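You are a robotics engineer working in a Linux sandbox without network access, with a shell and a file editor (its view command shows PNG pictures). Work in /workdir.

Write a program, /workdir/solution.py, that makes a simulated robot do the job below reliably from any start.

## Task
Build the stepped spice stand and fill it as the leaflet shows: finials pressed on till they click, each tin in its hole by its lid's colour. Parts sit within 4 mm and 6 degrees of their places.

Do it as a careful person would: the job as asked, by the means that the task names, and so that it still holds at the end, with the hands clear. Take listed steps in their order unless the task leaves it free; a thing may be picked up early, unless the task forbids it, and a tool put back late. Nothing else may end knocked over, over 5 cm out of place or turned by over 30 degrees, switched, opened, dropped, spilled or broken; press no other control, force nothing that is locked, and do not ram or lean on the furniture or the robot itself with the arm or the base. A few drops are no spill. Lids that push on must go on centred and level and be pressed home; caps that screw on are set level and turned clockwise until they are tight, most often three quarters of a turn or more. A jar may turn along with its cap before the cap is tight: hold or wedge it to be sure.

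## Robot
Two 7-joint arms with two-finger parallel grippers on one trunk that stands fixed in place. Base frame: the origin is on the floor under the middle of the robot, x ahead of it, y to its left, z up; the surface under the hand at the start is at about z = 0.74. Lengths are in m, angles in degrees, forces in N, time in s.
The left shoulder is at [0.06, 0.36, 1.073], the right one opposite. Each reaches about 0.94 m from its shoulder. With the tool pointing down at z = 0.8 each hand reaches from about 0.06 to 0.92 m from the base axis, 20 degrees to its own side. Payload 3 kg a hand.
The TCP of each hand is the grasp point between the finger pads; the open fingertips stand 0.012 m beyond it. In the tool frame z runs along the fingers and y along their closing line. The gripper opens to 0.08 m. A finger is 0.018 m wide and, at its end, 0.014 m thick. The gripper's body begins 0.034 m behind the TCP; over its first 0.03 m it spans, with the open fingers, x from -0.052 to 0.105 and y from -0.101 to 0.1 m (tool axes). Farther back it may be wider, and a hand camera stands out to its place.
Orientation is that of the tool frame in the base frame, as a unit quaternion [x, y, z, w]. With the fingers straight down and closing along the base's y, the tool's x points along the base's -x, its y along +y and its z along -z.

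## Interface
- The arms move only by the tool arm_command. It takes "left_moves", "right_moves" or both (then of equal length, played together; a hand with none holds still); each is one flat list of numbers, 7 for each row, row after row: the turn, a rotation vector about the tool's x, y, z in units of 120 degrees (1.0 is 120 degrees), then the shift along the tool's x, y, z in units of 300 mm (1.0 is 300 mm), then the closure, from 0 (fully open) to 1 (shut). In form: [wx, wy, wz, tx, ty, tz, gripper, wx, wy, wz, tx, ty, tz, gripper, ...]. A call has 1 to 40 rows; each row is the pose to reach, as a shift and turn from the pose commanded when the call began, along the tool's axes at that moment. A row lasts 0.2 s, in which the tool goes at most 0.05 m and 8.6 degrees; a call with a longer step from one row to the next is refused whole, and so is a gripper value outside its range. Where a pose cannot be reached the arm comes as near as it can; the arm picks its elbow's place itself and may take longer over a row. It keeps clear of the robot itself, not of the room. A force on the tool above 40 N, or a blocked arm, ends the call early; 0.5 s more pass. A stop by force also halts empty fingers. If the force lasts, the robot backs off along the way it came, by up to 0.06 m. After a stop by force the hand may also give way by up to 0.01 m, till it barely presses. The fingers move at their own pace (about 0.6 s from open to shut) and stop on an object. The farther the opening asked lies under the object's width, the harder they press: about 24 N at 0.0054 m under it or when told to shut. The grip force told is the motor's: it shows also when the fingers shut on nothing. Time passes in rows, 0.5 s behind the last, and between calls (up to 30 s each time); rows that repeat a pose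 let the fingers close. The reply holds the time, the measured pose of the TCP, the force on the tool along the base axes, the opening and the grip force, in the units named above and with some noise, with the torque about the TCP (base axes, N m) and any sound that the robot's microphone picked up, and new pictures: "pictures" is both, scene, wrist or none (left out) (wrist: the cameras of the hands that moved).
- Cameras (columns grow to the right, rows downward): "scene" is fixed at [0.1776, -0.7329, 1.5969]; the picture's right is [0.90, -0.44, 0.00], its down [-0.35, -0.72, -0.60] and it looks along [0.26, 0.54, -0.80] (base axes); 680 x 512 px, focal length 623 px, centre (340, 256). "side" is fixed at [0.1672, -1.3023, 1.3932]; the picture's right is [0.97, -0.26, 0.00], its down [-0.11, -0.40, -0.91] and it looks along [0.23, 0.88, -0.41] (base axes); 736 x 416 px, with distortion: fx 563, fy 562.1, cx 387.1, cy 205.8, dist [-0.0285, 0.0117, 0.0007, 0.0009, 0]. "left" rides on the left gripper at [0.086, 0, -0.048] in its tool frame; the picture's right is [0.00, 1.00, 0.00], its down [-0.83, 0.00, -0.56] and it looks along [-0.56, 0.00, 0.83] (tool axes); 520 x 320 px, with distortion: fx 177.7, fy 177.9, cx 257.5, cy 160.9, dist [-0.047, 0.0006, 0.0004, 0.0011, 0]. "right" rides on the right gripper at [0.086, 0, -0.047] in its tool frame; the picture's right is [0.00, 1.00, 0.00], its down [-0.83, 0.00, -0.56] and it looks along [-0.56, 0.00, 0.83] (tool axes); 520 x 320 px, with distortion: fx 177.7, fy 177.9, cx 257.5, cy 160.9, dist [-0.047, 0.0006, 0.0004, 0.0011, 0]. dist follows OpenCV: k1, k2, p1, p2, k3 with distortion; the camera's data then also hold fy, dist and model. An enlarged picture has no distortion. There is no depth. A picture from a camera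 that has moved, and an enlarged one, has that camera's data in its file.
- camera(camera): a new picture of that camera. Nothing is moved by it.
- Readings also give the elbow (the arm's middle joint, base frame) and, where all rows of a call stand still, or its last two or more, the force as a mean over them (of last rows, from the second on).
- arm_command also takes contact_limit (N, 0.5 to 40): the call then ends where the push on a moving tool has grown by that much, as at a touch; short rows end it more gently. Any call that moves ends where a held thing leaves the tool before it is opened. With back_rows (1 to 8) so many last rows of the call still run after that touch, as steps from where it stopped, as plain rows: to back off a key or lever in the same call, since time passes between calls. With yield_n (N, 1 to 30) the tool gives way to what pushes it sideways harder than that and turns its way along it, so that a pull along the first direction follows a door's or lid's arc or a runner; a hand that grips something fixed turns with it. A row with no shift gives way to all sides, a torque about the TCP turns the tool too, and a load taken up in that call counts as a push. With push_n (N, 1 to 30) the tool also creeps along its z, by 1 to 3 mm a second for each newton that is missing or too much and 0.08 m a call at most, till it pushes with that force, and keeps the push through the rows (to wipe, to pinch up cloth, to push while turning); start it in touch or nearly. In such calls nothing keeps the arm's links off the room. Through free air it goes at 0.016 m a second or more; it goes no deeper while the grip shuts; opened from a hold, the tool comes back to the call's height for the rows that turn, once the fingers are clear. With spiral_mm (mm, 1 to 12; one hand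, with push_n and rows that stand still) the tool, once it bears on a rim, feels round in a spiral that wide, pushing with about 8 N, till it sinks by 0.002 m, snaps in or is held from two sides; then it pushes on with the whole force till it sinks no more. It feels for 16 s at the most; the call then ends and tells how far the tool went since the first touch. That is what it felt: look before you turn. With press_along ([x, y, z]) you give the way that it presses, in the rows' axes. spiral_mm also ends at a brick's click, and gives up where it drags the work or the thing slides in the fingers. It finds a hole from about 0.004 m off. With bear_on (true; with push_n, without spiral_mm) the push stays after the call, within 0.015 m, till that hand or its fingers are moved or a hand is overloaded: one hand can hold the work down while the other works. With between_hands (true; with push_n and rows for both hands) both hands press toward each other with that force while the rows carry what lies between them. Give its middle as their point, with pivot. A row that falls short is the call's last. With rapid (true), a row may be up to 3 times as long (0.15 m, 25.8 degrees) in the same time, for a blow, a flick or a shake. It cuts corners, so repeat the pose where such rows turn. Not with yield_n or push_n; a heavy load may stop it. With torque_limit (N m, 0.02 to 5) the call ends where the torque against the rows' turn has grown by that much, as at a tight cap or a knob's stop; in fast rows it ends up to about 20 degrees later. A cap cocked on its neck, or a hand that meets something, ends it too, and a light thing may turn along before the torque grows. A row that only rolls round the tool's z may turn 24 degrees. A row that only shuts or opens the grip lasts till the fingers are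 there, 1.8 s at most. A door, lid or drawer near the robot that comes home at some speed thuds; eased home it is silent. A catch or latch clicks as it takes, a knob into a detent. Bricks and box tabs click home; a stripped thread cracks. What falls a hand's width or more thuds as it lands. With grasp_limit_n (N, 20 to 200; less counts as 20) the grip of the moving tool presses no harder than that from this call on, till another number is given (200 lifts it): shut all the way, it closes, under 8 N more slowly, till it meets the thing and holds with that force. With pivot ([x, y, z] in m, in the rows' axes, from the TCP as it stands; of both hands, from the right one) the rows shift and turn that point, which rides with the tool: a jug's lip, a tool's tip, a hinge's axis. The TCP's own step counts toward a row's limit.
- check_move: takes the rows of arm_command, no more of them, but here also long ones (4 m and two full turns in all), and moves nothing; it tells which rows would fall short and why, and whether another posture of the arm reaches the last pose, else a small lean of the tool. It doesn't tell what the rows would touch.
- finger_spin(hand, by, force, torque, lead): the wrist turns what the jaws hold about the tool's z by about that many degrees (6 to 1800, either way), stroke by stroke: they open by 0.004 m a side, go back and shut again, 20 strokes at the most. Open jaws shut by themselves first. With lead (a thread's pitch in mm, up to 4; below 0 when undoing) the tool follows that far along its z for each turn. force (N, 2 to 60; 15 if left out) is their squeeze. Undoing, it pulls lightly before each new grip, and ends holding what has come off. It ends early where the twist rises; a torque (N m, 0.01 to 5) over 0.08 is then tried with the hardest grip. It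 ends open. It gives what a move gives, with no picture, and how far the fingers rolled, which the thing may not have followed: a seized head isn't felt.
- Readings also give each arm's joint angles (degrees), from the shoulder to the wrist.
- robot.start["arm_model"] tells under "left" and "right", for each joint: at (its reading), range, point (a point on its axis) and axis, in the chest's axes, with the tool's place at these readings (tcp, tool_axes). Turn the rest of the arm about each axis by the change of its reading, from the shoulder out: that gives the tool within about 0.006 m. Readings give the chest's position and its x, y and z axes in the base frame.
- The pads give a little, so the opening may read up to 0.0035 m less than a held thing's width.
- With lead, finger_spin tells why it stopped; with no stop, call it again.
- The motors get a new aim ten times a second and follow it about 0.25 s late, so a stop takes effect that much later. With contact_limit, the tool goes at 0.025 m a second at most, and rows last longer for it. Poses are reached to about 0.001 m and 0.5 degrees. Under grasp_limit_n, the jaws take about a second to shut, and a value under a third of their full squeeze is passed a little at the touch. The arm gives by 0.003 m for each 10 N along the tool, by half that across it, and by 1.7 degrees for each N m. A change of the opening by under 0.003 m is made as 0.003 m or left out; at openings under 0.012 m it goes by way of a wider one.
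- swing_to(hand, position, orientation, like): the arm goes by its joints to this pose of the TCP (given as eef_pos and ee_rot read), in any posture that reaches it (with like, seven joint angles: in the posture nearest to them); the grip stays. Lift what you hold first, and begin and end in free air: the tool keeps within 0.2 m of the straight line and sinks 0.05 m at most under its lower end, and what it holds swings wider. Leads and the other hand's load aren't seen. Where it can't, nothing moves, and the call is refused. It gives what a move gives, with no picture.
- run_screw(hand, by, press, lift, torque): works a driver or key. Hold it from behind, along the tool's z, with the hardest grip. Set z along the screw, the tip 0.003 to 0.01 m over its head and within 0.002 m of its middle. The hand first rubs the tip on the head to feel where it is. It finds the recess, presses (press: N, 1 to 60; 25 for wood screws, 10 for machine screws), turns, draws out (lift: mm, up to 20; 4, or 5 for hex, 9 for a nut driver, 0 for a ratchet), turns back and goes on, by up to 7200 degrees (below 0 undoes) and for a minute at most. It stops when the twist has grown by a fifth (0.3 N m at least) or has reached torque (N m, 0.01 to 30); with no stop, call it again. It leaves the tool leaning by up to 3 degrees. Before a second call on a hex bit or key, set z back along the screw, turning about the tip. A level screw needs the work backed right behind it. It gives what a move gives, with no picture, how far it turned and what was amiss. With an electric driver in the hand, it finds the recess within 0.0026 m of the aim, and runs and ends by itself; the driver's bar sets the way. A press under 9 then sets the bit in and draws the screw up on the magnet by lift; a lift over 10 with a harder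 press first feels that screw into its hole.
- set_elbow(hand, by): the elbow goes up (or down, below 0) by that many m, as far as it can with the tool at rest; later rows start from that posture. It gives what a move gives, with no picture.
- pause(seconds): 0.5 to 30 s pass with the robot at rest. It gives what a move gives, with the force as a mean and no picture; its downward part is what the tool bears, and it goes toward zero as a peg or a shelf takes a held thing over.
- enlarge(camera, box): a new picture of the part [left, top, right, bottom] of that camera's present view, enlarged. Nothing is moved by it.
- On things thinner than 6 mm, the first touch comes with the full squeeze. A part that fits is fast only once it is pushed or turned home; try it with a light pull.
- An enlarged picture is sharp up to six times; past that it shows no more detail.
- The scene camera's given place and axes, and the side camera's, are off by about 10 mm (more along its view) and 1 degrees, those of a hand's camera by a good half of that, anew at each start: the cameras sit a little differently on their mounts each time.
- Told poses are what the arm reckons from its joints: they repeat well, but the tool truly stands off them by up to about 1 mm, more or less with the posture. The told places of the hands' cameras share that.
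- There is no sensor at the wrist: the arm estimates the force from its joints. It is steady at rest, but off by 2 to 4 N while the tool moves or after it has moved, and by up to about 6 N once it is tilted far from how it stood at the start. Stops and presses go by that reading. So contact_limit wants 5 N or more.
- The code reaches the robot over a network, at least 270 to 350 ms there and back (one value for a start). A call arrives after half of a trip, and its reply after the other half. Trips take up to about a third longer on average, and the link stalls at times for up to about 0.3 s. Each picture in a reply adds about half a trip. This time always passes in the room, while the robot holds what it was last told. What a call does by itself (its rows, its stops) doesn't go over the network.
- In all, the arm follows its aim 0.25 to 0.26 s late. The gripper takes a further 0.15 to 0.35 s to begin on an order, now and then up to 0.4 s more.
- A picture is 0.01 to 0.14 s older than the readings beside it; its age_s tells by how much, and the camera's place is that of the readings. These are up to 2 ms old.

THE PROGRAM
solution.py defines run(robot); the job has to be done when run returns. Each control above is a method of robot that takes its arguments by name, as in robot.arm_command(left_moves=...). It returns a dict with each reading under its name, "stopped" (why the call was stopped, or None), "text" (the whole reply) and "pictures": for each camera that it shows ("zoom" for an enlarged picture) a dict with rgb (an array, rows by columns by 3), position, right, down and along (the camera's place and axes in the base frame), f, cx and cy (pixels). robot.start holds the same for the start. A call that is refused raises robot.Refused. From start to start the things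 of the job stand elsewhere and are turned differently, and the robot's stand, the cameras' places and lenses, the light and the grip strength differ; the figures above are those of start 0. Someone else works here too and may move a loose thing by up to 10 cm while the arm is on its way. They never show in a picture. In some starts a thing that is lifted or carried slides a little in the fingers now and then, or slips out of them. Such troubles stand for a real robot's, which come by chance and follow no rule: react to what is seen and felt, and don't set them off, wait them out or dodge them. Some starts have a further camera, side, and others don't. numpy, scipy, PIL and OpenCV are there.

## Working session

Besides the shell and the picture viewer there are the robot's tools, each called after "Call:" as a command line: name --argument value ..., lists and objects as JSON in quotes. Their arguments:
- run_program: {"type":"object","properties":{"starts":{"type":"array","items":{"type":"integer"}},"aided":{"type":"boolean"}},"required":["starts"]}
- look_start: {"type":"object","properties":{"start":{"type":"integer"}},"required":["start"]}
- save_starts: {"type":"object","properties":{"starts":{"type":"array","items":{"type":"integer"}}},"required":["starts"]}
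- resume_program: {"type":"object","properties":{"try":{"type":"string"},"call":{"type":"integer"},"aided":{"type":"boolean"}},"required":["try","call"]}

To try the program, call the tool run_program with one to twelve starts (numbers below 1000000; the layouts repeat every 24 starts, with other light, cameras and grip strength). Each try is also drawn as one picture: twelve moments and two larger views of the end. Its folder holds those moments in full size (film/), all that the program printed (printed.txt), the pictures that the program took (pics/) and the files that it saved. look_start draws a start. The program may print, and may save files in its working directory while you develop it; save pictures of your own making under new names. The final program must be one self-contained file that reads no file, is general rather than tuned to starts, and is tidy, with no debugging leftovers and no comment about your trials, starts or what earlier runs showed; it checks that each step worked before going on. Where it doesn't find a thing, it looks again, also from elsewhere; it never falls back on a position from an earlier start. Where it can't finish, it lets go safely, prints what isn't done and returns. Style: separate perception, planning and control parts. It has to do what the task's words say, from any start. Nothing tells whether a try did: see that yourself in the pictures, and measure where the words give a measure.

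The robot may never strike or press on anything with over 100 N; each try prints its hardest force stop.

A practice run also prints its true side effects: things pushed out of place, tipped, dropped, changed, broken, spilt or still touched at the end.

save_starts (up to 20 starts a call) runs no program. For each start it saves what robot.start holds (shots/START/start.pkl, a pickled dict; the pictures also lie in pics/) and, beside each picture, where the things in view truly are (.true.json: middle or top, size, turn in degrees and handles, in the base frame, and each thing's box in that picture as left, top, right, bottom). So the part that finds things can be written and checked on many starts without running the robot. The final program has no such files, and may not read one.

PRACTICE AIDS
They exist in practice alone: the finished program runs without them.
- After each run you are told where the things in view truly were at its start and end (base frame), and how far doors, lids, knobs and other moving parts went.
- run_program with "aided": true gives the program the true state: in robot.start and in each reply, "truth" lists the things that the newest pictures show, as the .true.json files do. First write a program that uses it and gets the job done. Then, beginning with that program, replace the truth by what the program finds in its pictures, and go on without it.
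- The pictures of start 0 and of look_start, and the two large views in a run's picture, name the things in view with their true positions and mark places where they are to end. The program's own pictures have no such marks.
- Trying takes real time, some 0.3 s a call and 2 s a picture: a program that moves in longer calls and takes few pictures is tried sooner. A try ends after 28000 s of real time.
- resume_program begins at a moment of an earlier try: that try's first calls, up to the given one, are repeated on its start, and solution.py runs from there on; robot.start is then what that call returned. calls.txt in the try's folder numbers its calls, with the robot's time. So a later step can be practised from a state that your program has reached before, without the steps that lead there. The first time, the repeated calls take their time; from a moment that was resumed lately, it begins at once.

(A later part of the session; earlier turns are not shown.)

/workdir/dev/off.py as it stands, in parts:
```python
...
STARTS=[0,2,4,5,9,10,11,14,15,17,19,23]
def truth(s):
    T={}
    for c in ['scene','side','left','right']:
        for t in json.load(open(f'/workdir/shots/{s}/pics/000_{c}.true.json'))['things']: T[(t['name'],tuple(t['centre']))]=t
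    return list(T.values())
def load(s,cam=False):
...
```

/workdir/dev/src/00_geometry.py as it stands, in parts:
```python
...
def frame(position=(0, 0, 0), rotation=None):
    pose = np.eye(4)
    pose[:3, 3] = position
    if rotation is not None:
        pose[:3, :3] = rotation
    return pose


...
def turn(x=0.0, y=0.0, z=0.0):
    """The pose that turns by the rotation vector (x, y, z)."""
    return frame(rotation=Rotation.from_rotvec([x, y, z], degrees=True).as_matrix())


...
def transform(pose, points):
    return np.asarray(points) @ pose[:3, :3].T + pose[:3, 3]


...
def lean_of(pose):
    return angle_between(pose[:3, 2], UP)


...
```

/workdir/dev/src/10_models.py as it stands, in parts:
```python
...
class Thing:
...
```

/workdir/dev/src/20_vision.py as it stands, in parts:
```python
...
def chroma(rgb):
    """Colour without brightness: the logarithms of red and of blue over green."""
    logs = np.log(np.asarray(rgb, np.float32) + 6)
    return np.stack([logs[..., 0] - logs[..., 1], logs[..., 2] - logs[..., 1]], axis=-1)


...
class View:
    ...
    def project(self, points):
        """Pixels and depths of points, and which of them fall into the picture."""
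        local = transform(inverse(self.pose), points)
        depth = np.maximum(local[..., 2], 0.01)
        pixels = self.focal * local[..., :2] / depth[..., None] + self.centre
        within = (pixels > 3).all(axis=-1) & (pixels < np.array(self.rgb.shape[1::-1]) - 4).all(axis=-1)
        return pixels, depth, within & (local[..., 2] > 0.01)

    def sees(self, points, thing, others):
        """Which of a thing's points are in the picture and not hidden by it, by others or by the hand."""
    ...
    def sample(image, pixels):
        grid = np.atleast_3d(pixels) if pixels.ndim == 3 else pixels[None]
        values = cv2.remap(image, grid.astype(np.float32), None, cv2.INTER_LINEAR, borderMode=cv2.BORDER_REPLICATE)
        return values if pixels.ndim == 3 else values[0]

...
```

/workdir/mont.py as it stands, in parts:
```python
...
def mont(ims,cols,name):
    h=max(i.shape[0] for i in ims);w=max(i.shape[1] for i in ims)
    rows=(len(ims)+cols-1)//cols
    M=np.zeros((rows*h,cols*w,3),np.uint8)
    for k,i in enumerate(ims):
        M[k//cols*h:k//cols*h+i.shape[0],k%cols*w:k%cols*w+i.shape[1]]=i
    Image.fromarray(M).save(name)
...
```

```bash
cd /workdir/dev; cat src/20_vision.py; cat off.py; cat ../mont.py
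```

```text
# ======================================================================================
# Perception: pictures, and fitting models to their edges
# ======================================================================================

def camera_pose(picture):
    axes = np.column_stack([picture["right"], picture["down"], picture["along"]])
    return frame(picture["position"], Rotation.from_matrix(axes).as_matrix())


def chroma(rgb):
    """Colour without brightness: the logarithms of red and of blue over green."""
    logs = np.log(np.asarray(rgb, np.float32) + 6)
    return np.stack([logs[..., 0] - logs[..., 1], logs[..., 2] - logs[..., 1]], axis=-1)


@dataclass(eq=False)
class Eye:
    """A hand's camera: its told mount, and how its true mount and its colours differ from that."""
    mount: np.ndarray
    correction: np.ndarray = field(default_factory=frame)
    cast: np.ndarray = field(default_factory=lambda: np.zeros(2))


class View:
    """An enlarged picture from a hand's camera."""

    def __init__(self, picture, eye, tcp, opening):
        self.rgb, self.eye = picture["rgb"], eye
        self.focal, self.centre = picture["f"], np.array([picture["cx"], picture["cy"]]) - 0.5
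        self.tool = frame(tcp, (camera_pose(picture) @ inverse(eye.mount))[:3, :3])
        self.gripper = gripper(self.tool, opening, whole=False)

    @property
    def pose(self):
        return self.tool @ self.eye.mount @ self.eye.correction

    @cached_property
    def smooth(self):
        return cv2.GaussianBlur(self.rgb.astype(np.float32), (0, 0), 0.7)

    @cached_property
    def slopes(self):
        return [cv2.Sobel(self.smooth, -1, dx, 1 - dx, ksize=3, scale=1 / 8) for dx in (1, 0)]

    @cached_property
    def grain(self):
        """The slope from which on a change of colour counts as an edge."""
        return max(2.0, 1.5 * float(np.median(np.hypot(*map(norm, self.slopes)))))

    def project(self, points):
        """Pixels and depths of points, and which of them fall into the picture."""
        local = transform(inverse(self.pose), points)
        depth = np.maximum(local[..., 2], 0.01)
        pixels = self.focal * local[..., :2] / depth[..., None] + self.centre
        within = (pixels > 3).all(axis=-1) & (pixels < np.array(self.rgb.shape[1::-1]) - 4).all(axis=-1)
        return pixels, depth, within & (local[..., 2] > 0.01)

    def sees(self, points, thing, others):
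        """Which of a thing's points are in the picture and not hidden by it, by others or by the hand."""
        seen, eye = self.project(points)[2], place_of(self.pose)
        blockers = [(thing, 0.3 * MM), (self.gripper, -0.5 * MM)] + [(other, 0.1 * MM) for other in others]
        sight = thing.middle - eye
        for rank, (blocker, shrink) in enumerate(blockers):
            offset = blocker.middle - eye
            miss = norm(offset - np.clip(offset @ sight / (sight @ sight), 0, 1) * sight)
            if seen.any() and miss < blocker.shape.radius + thing.shape.radius and (rank == 0 or blocker is not thing):
                seen[seen] = ~blocker.hides(points[seen], eye, shrink)
        return seen

    @staticmethod
    def sample(image, pixels):
        grid = np.atleast_3d(pixels) if pixels.ndim == 3 else pixels[None]
        values = cv2.remap(image, grid.astype(np.float32), None, cv2.INTER_LINEAR, borderMode=cv2.BORDER_REPLICATE)
        return values if pixels.ndim == 3 else values[0]

    def edges_across(self, pixels, normals, reach):
        """Offsets and strengths (0 to 1) of the edges that cross each normal within `reach` pixels."""
        step = 0.5 if reach < 8 else 1.0
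        offsets = step * np.arange(-int(reach / step) - 2, int(reach / step) + 3)
        ways = np.c_[-normals[:, 1], normals[:, 0]]
        line = pixels[:, None] + offsets[:, None] * normals[:, None]
        gx, gy = (sum(self.sample(slope, line + k * ways[:, None]) for k in (-1.5, 0, 1.5)) / 3 for slope in self.slopes)
        across = norm(gx * normals[:, 0, None, None] + gy * normals[:, 1, None, None])
        along = norm(gx * ways[:, 0, None, None] + gy * ways[:, 1, None, None])
        before, here, after = across[:, :-2], across[:, 1:-1], across[:, 2:]
        peak = (here > before) & (here >= after)
        place = offsets[1:-1] + step * np.clip(0.5 * (before - after) / np.minimum(before - 2 * here + after, -1e-6), -1, 1)
        sharp = np.maximum(here - 1.5 * along[:, 1:-1], 0)
        strongest = cv2.dilate(here, np.ones((1, int(6 / step) + 1), np.uint8)) + 1e-6
        return place, peak * sharp ** 2 / (sharp ** 2 + self.grain ** 2) * np.minimum(2 * here / strongest, 1) ** 2


class Trace:
    """A thing's visible contour in one view, with the picture's edges near it."""

    def __init__(self, thing, view, others, blur):
        points, ways = thing.shape.contour(transform(inverse(thing.pose), place_of(view.pose)))
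        points, ways = transform(thing.pose, points), ways @ thing.pose[:3, :3].T
        pixels, depth, _ = view.project(points)
        strides = (view.project(points + 0.1 * MM * ways)[0] - pixels) * thing.shape.step / (0.1 * MM)
        seen = view.sees(points, thing, others)
        self.view, self.points, self.count = view, points[seen], int(seen.sum())
        if self.count:
            self.normals = unit(strides[seen]) @ [[0, 1], [-1, 0]]
            self.weight = np.minimum(norm(strides[seen]) / 3, 1)
            self.blur = np.clip(blur * view.focal / depth[seen], 0.6, 30)
            self.offsets, self.strengths = view.edges_across(pixels[seen], self.normals, 2.5 * self.blur.max())

    def rates(self):
        """How far each point moves along its normal, in pixels, for a metre along the base's axes."""
        pose = self.view.pose
        local = transform(inverse(pose), self.points)
        rates = np.c_[self.normals, -(self.normals * local[:, :2]).sum(axis=1) / local[:, 2]]
        return (rates * self.view.focal / local[:, 2:]) @ pose[:3, :3].T

    def jacobian(self, axes):
        """Pixel motion for a shift along and a turn (radians) about the given axes."""
        rates = self.rates()
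        return np.c_[rates @ axes[:3, :3], np.cross(self.points - place_of(axes), rates) @ axes[:3, :3]]

    def pull(self, moved):
        """Where the nearby edges draw each point, and how firmly, once the points have moved so far."""
        share = self.strengths * np.exp(-0.5 * ((self.offsets - moved[:, None]) / self.blur[:, None]) ** 2)
        total = share.sum(axis=1) + 1e-9
        return (share * self.offsets).sum(axis=1) / total, self.weight * total / (total + 0.15) / (2 * self.blur) ** 2

    def matches(self):
        return (self.strengths * (np.abs(self.offsets) < np.maximum(self.blur, 1.2)[:, None])).max(axis=1)


@dataclass
class Group:
    """Things that move as one in a fit, within `spread` (3 shifts in mm, 3 turns) along `axes`."""
    things: list
    spread: tuple
    axes: np.ndarray = None


def stiffness(spread):
    return 1 / np.r_[np.array(spread[:3]) * MM, np.radians(spread[3:])] ** 2


def small_motion(twist):
    return frame(twist[:3]) @ turn(*np.degrees(twist[3:]))


def fit(groups, views, others, blur, eye=None):
    """Move the groups, and with `eye` that camera's mount, till their contours lie on the pictures' edges.

    `blur` is about how far off they may be; it is narrowed step by step.
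    """
    members = [thing for group in groups for thing in group.things]
    scene = members + [other for other in others if other not in members]
    axes = [frame(group.things[0].middle) if group.axes is None else group.axes for group in groups]
    springs = np.concatenate([stiffness(group.spread) for group in groups] + [stiffness((6, 6, 12, 1, 1, 1))])
    total = np.zeros(len(springs))
    for width in np.r_[np.geomspace(blur, 0.25 * MM, 2 + int(np.log(blur / (0.25 * MM)) / 0.55)), 0.2 * MM]:
        traces, rows = [], []
        for k, group in enumerate(groups):
            for thing, view in product(group.things, views):
                trace = Trace(thing, view, scene, width)
                if trace.count:
                    row = np.zeros((trace.count, len(springs)))
                    row[:, 6 * k:6 * k + 6] = trace.jacobian(axes[k])
                    if view.eye is eye:
                        row[:, -6:] = -trace.jacobian(view.pose)
                    traces.append(trace)
                    rows.append(row)
        step = np.zeros(len(springs))
        for _ in range(5):
            matrix, vector = np.diag(springs), -springs * total
            for trace, row in zip(traces, rows):
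                target, firmness = trace.pull(row @ step)
                matrix = matrix + row.T @ (row * firmness[:, None])
                vector = vector + row.T @ (target * firmness)
            step = np.linalg.solve(matrix, vector)
        total += step
        for k, group in enumerate(groups):
            motion = small_motion(step[6 * k:6 * k + 6])
            for thing in group.things:
                thing.pose = axes[k] @ motion @ inverse(axes[k]) @ thing.pose
            axes[k] = frame(place_of(axes[k] @ motion), axes[k][:3, :3])
        if eye:
            eye.correction = eye.correction @ small_motion(step[-6:])


def edge_support(things, views, others, slack=0.6 * MM):
    """The share of the things' visible contour that lies on edges, and how many points that is."""
    traces = [trace for thing, view in product(things, views) if (trace := Trace(thing, view, others, slack)).count]
    count = sum(trace.weight.sum() for trace in traces)
    return sum(trace.weight @ trace.matches() for trace in traces) / max(count, 1e-9), count

"""offline helpers"""
import sys,glob,pickle,json,time
sys.path.insert(0,'/workdir')
from mont import mont
for _f in sorted(glob.glob('/workdir/dev/src/*.py')): exec(compile(open(_f).read(),_f,'exec'))
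np.set_printoptions(precision=3,suppress=True,linewidth=170)
STARTS=[0,2,4,5,9,10,11,14,15,17,19,23]
def truth(s):
    T={}
    for c in ['scene','side','left','right']:
        for t in json.load(open(f'/workdir/shots/{s}/pics/000_{c}.true.json'))['things']: T[(t['name'],tuple(t['centre']))]=t
    return list(T.values())
def load(s,cam=False):
    L=pickle.load(open(f'/workdir/runs/007_start{s}/log.pkl','rb'));d=pickle.load(open(f'/workdir/shots/{s}/start.pkl','rb'))
    eyes={}
    for a in('left','right'):
        T=frame(d[a+'_eef_pos'],Rotation.from_quat(d[a+'_ee_rot']).as_matrix())
        eyes[a]=Eye(inverse(T)@camera_pose(d['pictures'][a]))
    V={}
    for l in L: V.setdefault((l['arm'],l['tag']),[]).append(View(l['pic'],eyes[l['arm']],place_of(camera_pose(l['pic'])@inverse(eyes[l['arm']].mount)) if cam else place_of(l['pose']),.08))
    return eyes,V
def draw(view,things,scale=1.5,others=None):
    im=cv2.resize(view.rgb,None,fx=scale,fy=scale,interpolation=cv2.INTER_CUBIC)
    for t in things:
        tr=Trace(t,view,things if others is None else others,.0006)
        if tr.count:
            for u,m in zip(view.project(tr.points)[0],tr.matches()):
                cv2.circle(im,tuple(np.round(((u+.5)*scale-.5)*16).astype(int)),9,(0,255,255) if m>.4 else (255,0,255),-1,16,4)
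    return im
def tw(T): return np.r_[place_of(T)*1e3,turn_vector(T)]
import sys,pickle,numpy as np,cv2
from PIL import Image
def mont(ims,cols,name):
    h=max(i.shape[0] for i in ims);w=max(i.shape[1] for i in ims)
    rows=(len(ims)+cols-1)//cols
    M=np.zeros((rows*h,cols*w,3),np.uint8)
    for k,i in enumerate(ims):
        M[k//cols*h:k//cols*h+i.shape[0],k%cols*w:k%cols*w+i.shape[1]]=i
    Image.fromarray(M).save(name)
if __name__=='__main__':
    for g in range(4):
        ims=[]
        for s in range(g*6,g*6+6):
            d=pickle.load(open(f'shots/{s}/start.pkl','rb'))
            im=d['pictures']['scene']['rgb'].copy()
            cv2.putText(im,str(s),(10,30),0,1,(255,255,0),2)
            ims.append(im)
            print(s,list(d['pictures']),d['pictures']['scene']['position'],d['pictures']['scene']['along'],d['pictures']['scene']['f'],im.shape,d['left_eef_pos'],d['right_eef_pos'],d['chest position'],d['pictures']['left']['f'],d['pictures']['left']['rgb'].shape)
        mont(ims,3,f'/tmp/m{g}.png')
```

```bash
cd /workdir/dev; cat e3.py; cat t1.py
```

```text
import pickle
class H:
    def __init__(s,robot,name):
        s.robot=robot;s.name=name;s.read(robot.start);s.aim=s.pose
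        s.sh=np.array([.06,.36 if name=='left' else -.36,1.073]);s.mid=-45 if name=='left' else 45
        p=robot.start['pictures'][name];s.lens=p
        s.mount=inverse(s.pose)@frame(p['position'],np.c_[p['right'],p['down'],p['along']])
    def read(s,d): s.pose=frame(d[s.name+'_eef_pos'],Rotation.from_quat(d[s.name+'_ee_rot']).as_matrix())
    def par(s,T):
        A=T@FINGERS_DOWN;az=bearing(place_of(T)-s.sh)+s.mid
        return np.r_[place_of(T),turn_vector(swing(UP,A[:3,2]))[:2],az+wrap(heading_of(A)-az)]
    def go(s,T):
        a,b=s.par(s.aim),s.par(T);n=int(max(norm((b-a)[:3])/.04,norm((b-a)[3:])/7.5))+1
        P=[frame(q[:3])@turn(q[3],q[4])@turn(z=q[5])@FINGERS_DOWN for q in [a+(b-a)*min(1,k/n) for k in range(1,n+2)]]
        for i in range(0,len(P),20):
            rows=[]
            for Q in P[i:i+20]:
                D=inverse(s.aim)@Q;rows+=[*turn_vector(D)/120,*place_of(D)/.3,0]
            d=s.robot.arm_command(**{s.name+'_moves':[float(x) for x in rows]});s.read(d);s.aim=Q
        g=pose_gap(s.pose,T)
        if g[0]>.003 or d['stopped']: print('short',s.name,g,d['stopped']);s.aim=s.pose
    def reach(s,T):
        v=place_of(T)-.207*T[:3,2]-s.sh;h=v@T[:3,2];return np.hypot(np.sqrt(v@v-h*h)-.088,h)
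    def cam(s,c,heading,tilt):
        T=tool_pose((0,0,0),heading,tilt);T[:3,3]=np.array(c)-place_of(T@s.mount)
        while s.reach(T)>.68: T[:2,3]+=.01*unit((s.sh-place_of(T))[:2])
        s.go(T)
    def look(s,tag,pts):
        X=transform(inverse(s.pose@s.mount),pts);x=X[:,:2]/np.maximum(X[:,2:],.01);r=np.minimum(norm(x),2.2)[:,None]
        uv=unit(x)*r*(1+s.lens['dist'][0]*r**2+s.lens['dist'][1]*r**4)*s.lens['f']+[s.lens['cx'],s.lens['cy']]
        lo=np.clip(uv.min(0),0,[500,300]);hi=np.clip(uv.max(0),lo+10,[520,320])
        d=s.robot.enlarge(camera=s.name,box=[int(v) for v in(*lo,*hi)])
        LOG.append(dict(tag=tag,arm=s.name,pic=d['pictures']['zoom'],pose=s.pose,w=.08))
LOG=[]
def patch(c,a,b,z=0): return np.array(c)+np.array([[i*a,j*b,k] for i in(-1,0,1) for j in(-1,0,1) for k in(0,z)])
def run(robot):
    L=H(robot,'left');R=H(robot,'right')
    P=np.array([t for t in robot.start['truth'] if t['name']=='rack plinth'][0]['centre']);P[2]=.752
    L.go(tool_pose((.42,.5,1.12),0))
    R.cam((.42,-.12,1.22),0,18);R.look('over',patch((.52,-.1,.75),.28,.42))
    for hd,tl,sl in[(-20,10,15),(50,28,0),(110,0,28),(170,22,8)]:
        R.cam(P+.27*UP-.27*np.tan(np.radians(sl))*turn(z=hd)[:3,0],hd,tl);R.look('cal',patch(P+[.02,0,0],.1,.17,.02))
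    for y in(-.12,-.36):
        R.cam(P+[.02,y,.37],0,18)
        for x in(-.03,.2): R.look('zone',patch(P+[x,y-.06,0],.13,.22,.06))
    R.cam(P+[.05,-.15,.3],0,0);R.look('leaf',patch(P+[.35,-.12,0],.04,.22,.2));R.look('leaf',patch(P+[.35,-.2,0],.03,.1,.12))
    R.go(tool_pose((.42,-.55,1.12),0))
    for hd,tl,sl in[(20,10,15),(-50,28,0),(-110,0,28),(-170,22,8)]:
        L.cam(P+.27*UP-.27*np.tan(np.radians(sl))*turn(z=hd)[:3,0],hd,tl);L.look('cal',patch(P+[.02,0,0],.1,.17,.02))
    for y in(.17,.38):
        L.cam(P+[.02,y,.39],0,18)
        for x in(-.03,.19): L.look('zone',patch(P+[x,.28,0],.13,.18,.08))
    pickle.dump(LOG,open('log.pkl','wb'))
from off import *
S={}
for cam,zs in((1,1),(0,1),(0,.01)):
  out=[]
  for s in STARTS:
    eyes,V=load(s,cam);tr=truth(s)
    for a in('right','left'):
        th=[Thing({'rack plinth':PLINTH,'holed rail':RAIL}[t['name']],frame([*t['centre'][:2],.7518])@turn(z=t['yaw']+90)) for t in tr if t['name'] in('rack plinth','holed rail')]
        p0=[t.pose.copy() for t in th]
        fit([Group([t],(15,15,zs,.01,.01,3)) for t in th],V[a,'cal'],[],.012,eyes[a])
        e=tw(inverse(p0[0])@th[0].pose)[:3];d=[]
        for v in V[a,'cal']:
            t2=[Thing(t.shape,t.pose) for t in th];fit([Group(t2,(5,5,5,.01,.01,1))],[v],[],.001);d.append(place_of(t2[0].pose)-place_of(th[0].pose))
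        out.append([*e,*np.std(d,axis=0)*1e3])
    S[s]={a:eyes[a].correction for a in eyes}
  print(cam,zs,'mean',np.mean(out,0),'std',np.std(out,0))
pickle.dump(S,open('/tmp/cal.pkl','wb'))
ims=[]
for s in (0,11,17):
    eyes,V=load(s);eyes['right'].correction=S[s]['right'];v=V['right','leaf'][0]
    for sl in (0,):
        u,w=np.meshgrid(np.arange(1000),np.arange(400))
        X=np.stack([0*u+.009,(u-500)*.00014,.02-w*.00014],-1)
        im=v.sample(v.rgb,v.project(transform(v.tool,X))[0]).copy()
        im[::36,::3]=(0,255,255);im[::3,500%36::36]=(0,255,255)
        ims.append(im)
mont(ims,2,'/tmp/a.png')
```

Call:
look_start --start 5

```text
t: 0.0
left_eef_pos: [0.5185, 0.2296, 1.0322]
left_ee_rot: [0.0, 1.0, 0.001, -0.002]
left_wrist_force: [0.0, 0.0, 0.0]
left_wrist_torque: [0.0, 0.0, 0.0]
left_gripper_width: 0.08
left_grip_force: 0.0
left_joint angles: [9.4, -9.4, 6.4, 135.3, 1.2, 54.2, 14.9]
left_elbow: [0.0871, 0.346, 1.3979]
right_eef_pos: [0.6126, -0.2401, 1.1018]
right_ee_rot: [0.0, 1.0, 0.0, 0.0]
right_wrist_force: [0.0, 0.0, 0.0]
right_wrist_torque: [0.0, 0.0, 0.0]
right_gripper_width: 0.08
right_grip_force: 0.1
right_joint angles: [7.3, 1.8, 5.0, 111.7, -0.2, 66.5, 12.4]
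right_elbow: [0.1511, -0.3409, 1.3861]
chest position: [0.0, 0.0001, 1.0732]
chest axes: [[1.0, 0.0, 0.0], [0.0, 1.0, 0.0], [0.0, 0.0, 1.0]]
pictures: runs/008_start5/pics/000_scene.png, runs/008_start5/pics/000_right.png, runs/008_start5/pics/000_left.png, runs/008_start5/pics/000_side.png
```

```bash
cd /workdir/dev; cat > /tmp/v.py <<'E'
import sys; sys.path.insert(0,'/workdir/dev')
from off import *
eyes,V=load(5)
ims=[v.rgb for k in [('right','over'),('right','zone'),('right','leaf'),('left','zone')] for v in V[k]]
mont(ims,3,'/tmp/a.png')
for t in truth(5): print({k:t[k] for k in t if k not in('box',)})
E
python3 /tmp/v.py; nproc; free -g
```

```text
{'name': 'rack plinth', 'centre': [0.459, -0.086, 0.769], 'size': [0.32, 0.15, 0.034], 'yaw': -92.0, 'tilt': 0, 'foot_top_z': [0.752, 0.786]}
{'name': 'stepped side', 'centre': [0.442, -0.285, 0.799], 'size': [0.016, 0.124, 0.095], 'yaw': -92.0, 'tilt': 0, 'foot_top_z': [0.752, 0.847]}
{'name': 'stepped side', 'centre': [0.441, -0.335, 0.799], 'size': [0.016, 0.124, 0.095], 'yaw': -92.0, 'tilt': 0, 'foot_top_z': [0.752, 0.847]}
{'name': 'riser block', 'centre': [0.537, -0.458, 0.769], 'size': [0.252, 0.056, 0.035], 'yaw': 158.0, 'tilt': 0, 'foot_top_z': [0.752, 0.787]}
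{'name': 'holed rail', 'centre': [0.591, -0.09, 0.756], 'size': [0.298, 0.056, 0.009], 'yaw': -92.0, 'tilt': 0, 'foot_top_z': [0.752, 0.761]}
{'name': 'holed rail', 'centre': [0.677, -0.093, 0.756], 'size': [0.298, 0.056, 0.009], 'yaw': -92.0, 'tilt': 0, 'foot_top_z': [0.752, 0.761]}
{'name': 'basil tin', 'centre': [0.616, 0.122, 0.792], 'size': [0.037, 0.037, 0.08], 'yaw': -107.0, 'tilt': 0, 'foot_top_z': [0.752, 0.832]}
{'name': 'caraway tin', 'centre': [0.471, 0.287, 0.758], 'size': [0.037, 0.037, 0.08], 'yaw': 53.0, 'tilt': 90, 'foot_top_z': [0.74, 0.777]}
{'name': 'chilli tin', 'centre': [0.554, 0.291, 0.758], 'size': [0.037, 0.037, 0.08], 'yaw': 179.0, 'tilt': 90, 'foot_top_z': [0.737, 0.779]}
{'name': 'fennel tin', 'centre': [0.684, 0.12, 0.792], 'size': [0.037, 0.037, 0.08], 'yaw': -107.0, 'tilt': 0, 'foot_top_z': [0.752, 0.832]}
{'name': 'juniper tin', 'centre': [0.39, 0.202, 0.792], 'size': [0.037, 0.037, 0.08], 'yaw': 132.0, 'tilt': 0, 'foot_top_z': [0.752, 0.832]}
{'name': 'mace tin', 'centre': [0.542, 0.112, 0.792], 'size': [0.037, 0.037, 0.08], 'yaw': -133.0, 'tilt': 0, 'foot_top_z': [0.752, 0.832]}
{'name': 'mustard tin', 'centre': [0.684, 0.196, 0.792], 'size': [0.037, 0.037, 0.08], 'yaw': 55.0, 'tilt': 0, 'foot_top_z': [0.752, 0.832]}
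{'name': 'nigella tin', 'centre': [0.372, 0.133, 0.792], 'size': [0.037, 0.037, 0.08], 'yaw': 160.0, 'tilt': 0, 'foot_top_z': [0.752, 0.832]}
{'name': 'sesame tin', 'centre': [0.618, 0.189, 0.792], 'size': [0.037, 0.037, 0.08], 'yaw': -73.0, 'tilt': 0, 'foot_top_z': [0.752, 0.832]}
{'name': 'sumac tin', 'centre': [0.461, 0.12, 0.792], 'size': [0.037, 0.037, 0.08], 'yaw': -12.0, 'tilt': 0, 'foot_top_z': [0.752, 0.832]}
2
               total        used        free      shared  buff/cache   available
Mem:               3           0           3           0           0           3
Swap:              0           0           0
```

View /tmp/a.png

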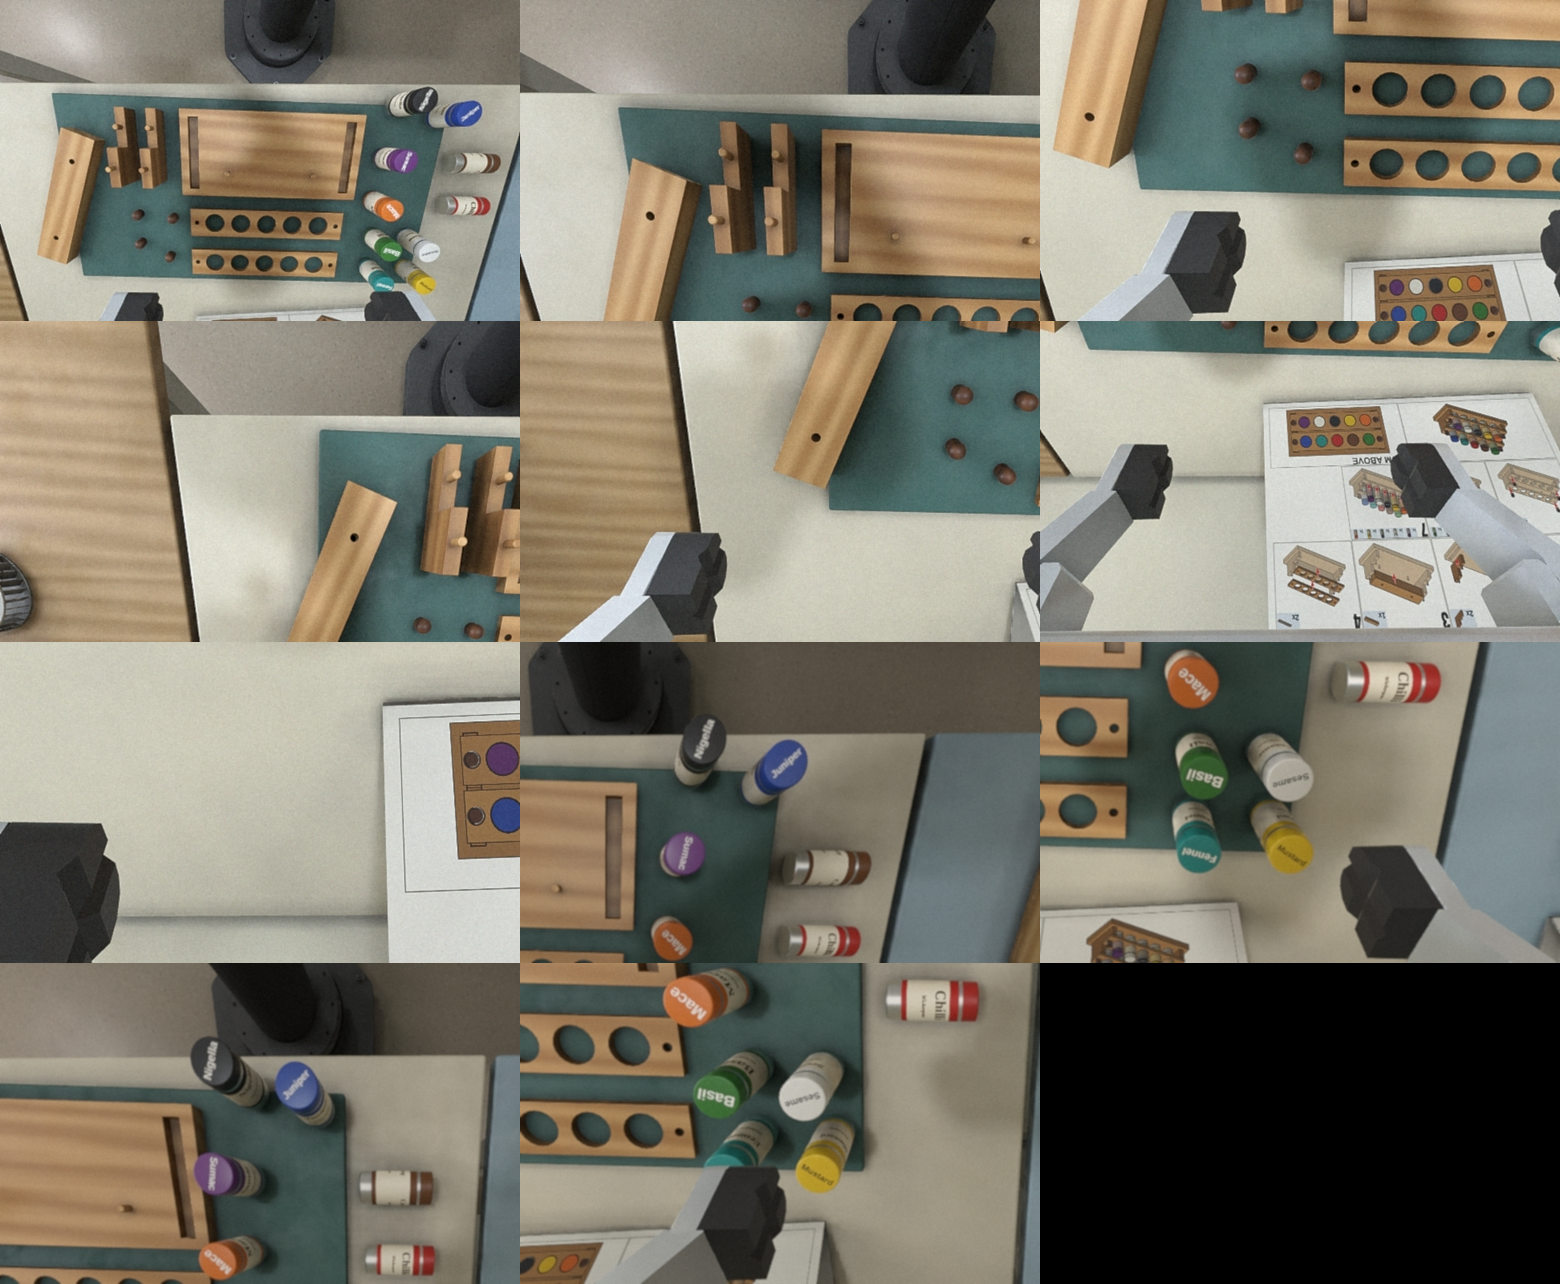

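View /workdir/runs/008_start5/pics/000_scene.png

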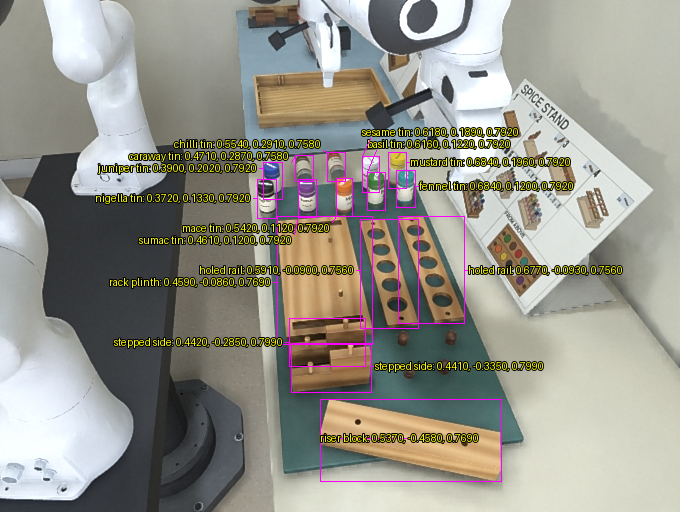

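```bash
cd /workdir; ls runs/003_start1/pics runs/004_start1/pics | head -60; cat dev/base0.py
```

```text
runs/003_start1/pics:
000_left.json
000_left.png
000_right.json
000_right.png
000_scene.json
000_scene.png
000_side.json
000_side.png
001_zoom.json
001_zoom.png
002_zoom.json
002_zoom.png
003_zoom.json
003_zoom.png
004_zoom.json
004_zoom.png
005_zoom.json
005_zoom.png
006_zoom.json
006_zoom.png
007_zoom.json
007_zoom.png
008_zoom.json
008_zoom.png
009_zoom.json
009_zoom.png
010_zoom.json
010_zoom.png
011_zoom.json
011_zoom.png

runs/004_start1/pics:
000_left.json
000_left.png
000_right.json
000_right.png
000_scene.json
000_scene.png
000_side.json
000_side.png
002_zoom.json
002_zoom.png
003_zoom.json
003_zoom.png
004_zoom.json
004_zoom.png
007_zoom.json
007_zoom.png
009_zoom.json
009_zoom.png
011_zoom.json
011_zoom.png
014_zoom.json
014_zoom.png
016_zoom.json
016_zoom.png
019_zoom.json
019_zoom.png
021_zoom.json
import numpy as np, pickle, os
from scipy.spatial.transform import Rotation as Rot
R0=np.diag([-1.,1,-1])
def rz(a): return Rot.from_euler('z',a,degrees=True).as_matrix()
def ry(a): return Rot.from_euler('y',a,degrees=True).as_matrix()
def rx(a): return Rot.from_euler('x',a,degrees=True).as_matrix()
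def down(yaw,tilt=0): return rz(yaw)@ry(tilt)@R0
CAM=np.array([.086,0,-.0475])
LOG=[]
class Arm:
    def __init__(s,robot,name):
        s.r=robot;s.n=name;s.grip=0.;s.upd(robot.start)
    def upd(s,d):
        s.d=d
        s.p=np.array(d[s.n+'_eef_pos']);s.R=Rot.from_quat(d[s.n+'_ee_rot']).as_matrix()
        s.f=np.array(d[s.n+'_wrist_force']);s.w=d[s.n+'_gripper_width'];s.q=d[s.n+'_joint angles']
    def rows(s,p,R,step=.04,turn=8,hold=1):
        dp=s.R.T@(np.array(p)-s.p);dr=Rot.from_matrix(s.R.T@R).as_rotvec(degrees=True)
        n=int(max(1,np.ceil(np.linalg.norm(dp)/step),np.ceil(np.linalg.norm(dr)/turn)))
        return [[*(dr*min(1,k/n)/120),*(dp*min(1,k/n)/.3),s.grip] for k in range(1,n+1+hold)]
    def go(s,p,R=None,step=.04,turn=8,hold=1,**kw):
        R=s.R if R is None else R
        rows=s.rows(p,R,step,turn,hold)
        d=s.r.arm_command(**{s.n+'_moves':[float(x) for r in rows for x in r]},**kw)
        s.upd(d)
        print(s.n,'t',d['t'],'err mm',np.round((s.p-p)*1e3,1),'deg',np.round(Rot.from_matrix(s.R@R.T).as_rotvec(degrees=True),2),'F',s.f,'w',s.w,'stop',d['stopped'])
        return d
    def setgrip(s,w,n=1,**kw):
        s.grip=float(np.clip(1-w/.08,0,1))
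        d=s.r.arm_command(**{s.n+'_moves':[0,0,0,0,0,0,s.grip]*n},**kw);s.upd(d)
        print(s.n,'grip t',d['t'],s.w,d[s.n+'_grip_force'],s.f)
        return d
    def cam_to(s,c,R,**kw): return s.go(np.array(c)-R@CAM,R,**kw)
    def snap(s,tag,box=None):
        d=s.r.camera(camera=s.n) if box is None else s.r.enlarge(camera=s.n,box=[int(b) for b in box])
        pic=list(d['pictures'].values())[0]
        LOG.append(dict(tag=tag,arm=s.n,pic=pic,p=s.p.copy(),R=s.R.copy(),w=s.w,q=s.q))
        return pic
    def zoom(s,tag,pt,half):
        import cv2
        P=s.r.start['pictures'][s.n]
        p0=np.array(s.r.start[s.n+'_eef_pos']);Rs=Rot.from_quat(s.r.start[s.n+'_ee_rot']).as_matrix()
        Rc=s.R@Rs.T@np.c_[P['right'],P['down'],P['along']];c=s.p+s.R@Rs.T@(P['position']-p0)
        x=Rc.T@(np.array(pt)-c)
        uv=cv2.projectPoints(x[None],np.zeros(3),np.zeros(3),np.array([[P['f'],0,P['cx']],[0,P['fy'],P['cy']],[0,0,1]]),P['dist'])[0].ravel()
        hw=min(259,max(44,half*P["f"]/x[2]));hh=hw*320/520
        u=np.clip(uv[0],hw,520-hw);v=np.clip(uv[1],hh,320-hh)
        return s.snap(tag,[u-hw,v-hh,u+hw,v+hh])
def save(): pickle.dump(LOG,open('log.pkl','wb'))
```

```bash
cd /workdir/dev; cat >> off.py <<'E'
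SHAPES={'rack plinth':PLINTH,'holed rail':RAIL,'stepped side':SIDE,'riser block':RISER}
LID={'basil':'green','caraway':'brown','chilli':'red','fennel':'teal','juniper':'blue','mace':'orange','mustard':'yellow','nigella':'black','sesame':'white','sumac':'purple'}
def true_things(tr):
    out=[]
    for t in tr:
        if t['name'] in SHAPES: sh=SHAPES[t['name']];out.append(Thing(sh,frame(t['centre'])@turn(z=t['yaw']+90)@frame(-sh.middle)))
        elif t['name'].endswith(' tin'): out.append(Thing(TIN,frame(t['centre'])@turn(x=-t['tilt'])@frame(-TIN.middle),LID[t['name'][:-4]]))
    return out
def cload(s):
    eyes,V=load(s);S=pickle.load(open('/tmp/cal.pkl','rb'))
    for a in eyes: eyes[a].correction=S[s][a]
    return eyes,V
E
cat > t2.py <<'E'
from off import *
C={}
for s in STARTS:
    eyes,V=cload(s);th=true_things(truth(s));P=[t for t in th if t.shape is PLINTH][0]
    for a in('right','left'):
      for v in V[a,'zone']+V[a,'cal'][:1]:
        def put(k,pts,t):
            m=v.sees(pts,t,th)
            if m.sum()>8:
                c=np.median(v.sample(v.smooth,v.project(pts[m])[0]),axis=0);C.setdefault(k,[]).append([*chroma(c),np.log(c.mean()+6),*c])
        for t in th:
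            if t.shape is TIN:
                if lean_of(t.pose)<10:
                    g=np.array([(x,y,.08) for x in np.arange(-.012,.0121,.003) for y in np.arange(-.012,.0121,.003)]);put(t.colour,transform(t.pose,g),t)
                S=TIN.surface;put(t.colour+' rim',transform(t.pose,S[(S[:,2]>.067)&(S[:,2]<.079)]),t)
                put('label',transform(t.pose,S[(S[:,2]>.02)&(S[:,2]<.052)]),t)
            else: put(t.shape.name,t.surface,t)
        put('mat',transform(P.pose,[(x,y,0) for x in(-.083,.09,.178) for y in np.arange(-.15,.15,.01)]),P)
        put('table',transform(P.pose,[(.295,y,-.012) for y in np.arange(-.3,.2,.01)]),P)
for k in sorted(C):
    c=np.array(C[k]);print(f'{k:13s}',len(c),*[np.percentile(c[:,i],[0,10,50,90,100]).round(2) for i in range(3)],np.median(c[:,3:],0).round())
E
python3 t2.py
```

```text
black         24 [-0.09 -0.03  0.01  0.07  0.09] [-0.08 -0.04  0.    0.05  0.06] [4.16 4.27 4.42 4.49 4.74] [78. 77. 77.]
black rim     28 [-0.12 -0.07  0.01  0.15  0.21] [-0.25 -0.2  -0.1  -0.02 -0.01] [3.35 3.71 3.94 4.17 4.37] [47. 47. 42.]
blue          22 [-0.23 -0.17 -0.12 -0.03 -0.  ] [0.27 0.29 0.38 0.47 0.49] [4.53 4.62 4.8  5.03 5.18] [ 90. 103. 152.]
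blue rim      24 [-0.25 -0.21 -0.14 -0.05  0.  ] [0.17 0.22 0.36 0.46 0.54] [4.12 4.19 4.38 4.57 4.68] [60. 69. 99.]
brown         20 [0.08 0.15 0.2  0.29 0.33] [-0.24 -0.16 -0.13 -0.07 -0.04] [4.31 4.48 4.7  4.91 4.95] [129. 100.  90.]
brown rim     24 [0.09 0.13 0.22 0.3  0.36] [-0.39 -0.3  -0.23 -0.17 -0.14] [3.9  4.05 4.26 4.53 4.79] [84. 65. 50.]
green         24 [-0.57 -0.5  -0.45 -0.4  -0.38] [-0.71 -0.68 -0.6  -0.52 -0.5 ] [4.06 4.19 4.34 4.53 4.74] [ 63. 101.  51.]
green rim     24 [-0.6  -0.49 -0.43 -0.37 -0.32] [-0.71 -0.66 -0.6  -0.5  -0.45] [3.69 3.85 4.05 4.21 4.27] [45. 71. 37.]
holed rail    174 [-0.19  0.18  0.28  0.33  0.4 ] [-0.5  -0.45 -0.39 -0.27 -0.04] [4.   4.44 4.7  4.87 5.1 ] [139. 103.  70.]
label         384 [-0.08  0.    0.08  0.14  0.32] [-0.33 -0.22 -0.16 -0.08  0.15] [4.17 4.45 4.74 5.1  5.5 ] [120. 110.  93.]
mat           96 [-0.35 -0.28 -0.22 -0.17 -0.13] [-0.16 -0.1  -0.06 -0.01  0.  ] [4.03 4.2  4.37 4.56 4.67] [64. 80. 75.]
orange        48 [0.44 0.48 0.57 0.65 0.68] [-0.74 -0.67 -0.57 -0.44 -0.41] [4.41 4.53 4.79 4.98 5.16] [191. 101.  54.]
orange rim    48 [0.36 0.42 0.54 0.62 0.67] [-0.75 -0.63 -0.54 -0.4  -0.28] [4.09 4.24 4.42 4.66 4.77] [121.  72.  39.]
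plinth        108 [0.11 0.19 0.26 0.32 0.36] [-0.53 -0.43 -0.34 -0.28 -0.21] [3.82 4.55 4.89 5.06 5.26] [164. 127.  89.]
purple        36 [0.21 0.26 0.36 0.52 0.6 ] [0.27 0.31 0.41 0.59 0.63] [4.31 4.54 4.74 4.83 5.07] [117.  79. 127.]
purple rim    36 [-0.04  0.21  0.34  0.6   0.64] [0.1  0.18 0.32 0.61 0.74] [3.98 4.12 4.32 4.57 4.71] [78. 51. 80.]
red           44 [0.57 0.62 0.74 0.88 0.94] [-0.19 -0.11 -0.04  0.01  0.03] [4.31 4.47 4.78 4.91 5.12] [178.  81.  77.]
red rim       48 [0.56 0.62 0.71 0.97 1.02] [-0.23 -0.18 -0.14 -0.09 -0.06] [3.96 4.14 4.36 4.55 4.73] [117.  54.  47.]
riser block   49 [0.1  0.17 0.26 0.32 0.4 ] [-0.51 -0.44 -0.35 -0.25 -0.16] [4.07 4.6  4.86 5.12 5.2 ] [166. 124.  84.]
stepped side  135 [0.21 0.25 0.32 0.39 0.51] [-0.7  -0.57 -0.45 -0.36 -0.32] [3.47 3.73 3.95 4.52 5.06] [67. 46. 27.]
table         47 [-0.04  0.01  0.04  0.08  0.14] [-0.17 -0.16 -0.12 -0.09 -0.08] [4.8  4.93 5.11 5.31 5.41] [171. 163. 143.]
teal          22 [-0.9  -0.9  -0.78 -0.71 -0.7 ] [-0.14 -0.13 -0.06 -0.02 -0.  ] [4.26 4.39 4.53 4.7  4.89] [ 46. 111. 102.]
teal rim      22 [-0.81 -0.79 -0.72 -0.61 -0.51] [-0.15 -0.13 -0.1  -0.06 -0.02] [3.99 4.1  4.29 4.47 4.53] [38. 85. 76.]
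white         18 [-0.06 -0.02  0.03  0.09  0.11] [-0.14 -0.12 -0.06 -0.02 -0.01] [5.06 5.12 5.26 5.38 5.54] [194. 189. 179.]
white rim     24 [-0.03  0.01  0.04  0.09  0.12] [-0.18 -0.13 -0.09 -0.05 -0.04] [4.76 4.87 5.01 5.18 5.35] [153. 146. 131.]
yellow        18 [0.1  0.14 0.18 0.23 0.26] [-1.37 -1.35 -1.28 -1.23 -1.19] [4.61 4.73 4.86 4.98 5.16] [183. 151.  37.]
yellow rim    24 [0.07 0.12 0.19 0.23 0.26] [-1.15 -1.12 -1.02 -0.91 -0.74] [4.46 4.58 4.74 4.91 4.98] [152. 130.  41.]
```

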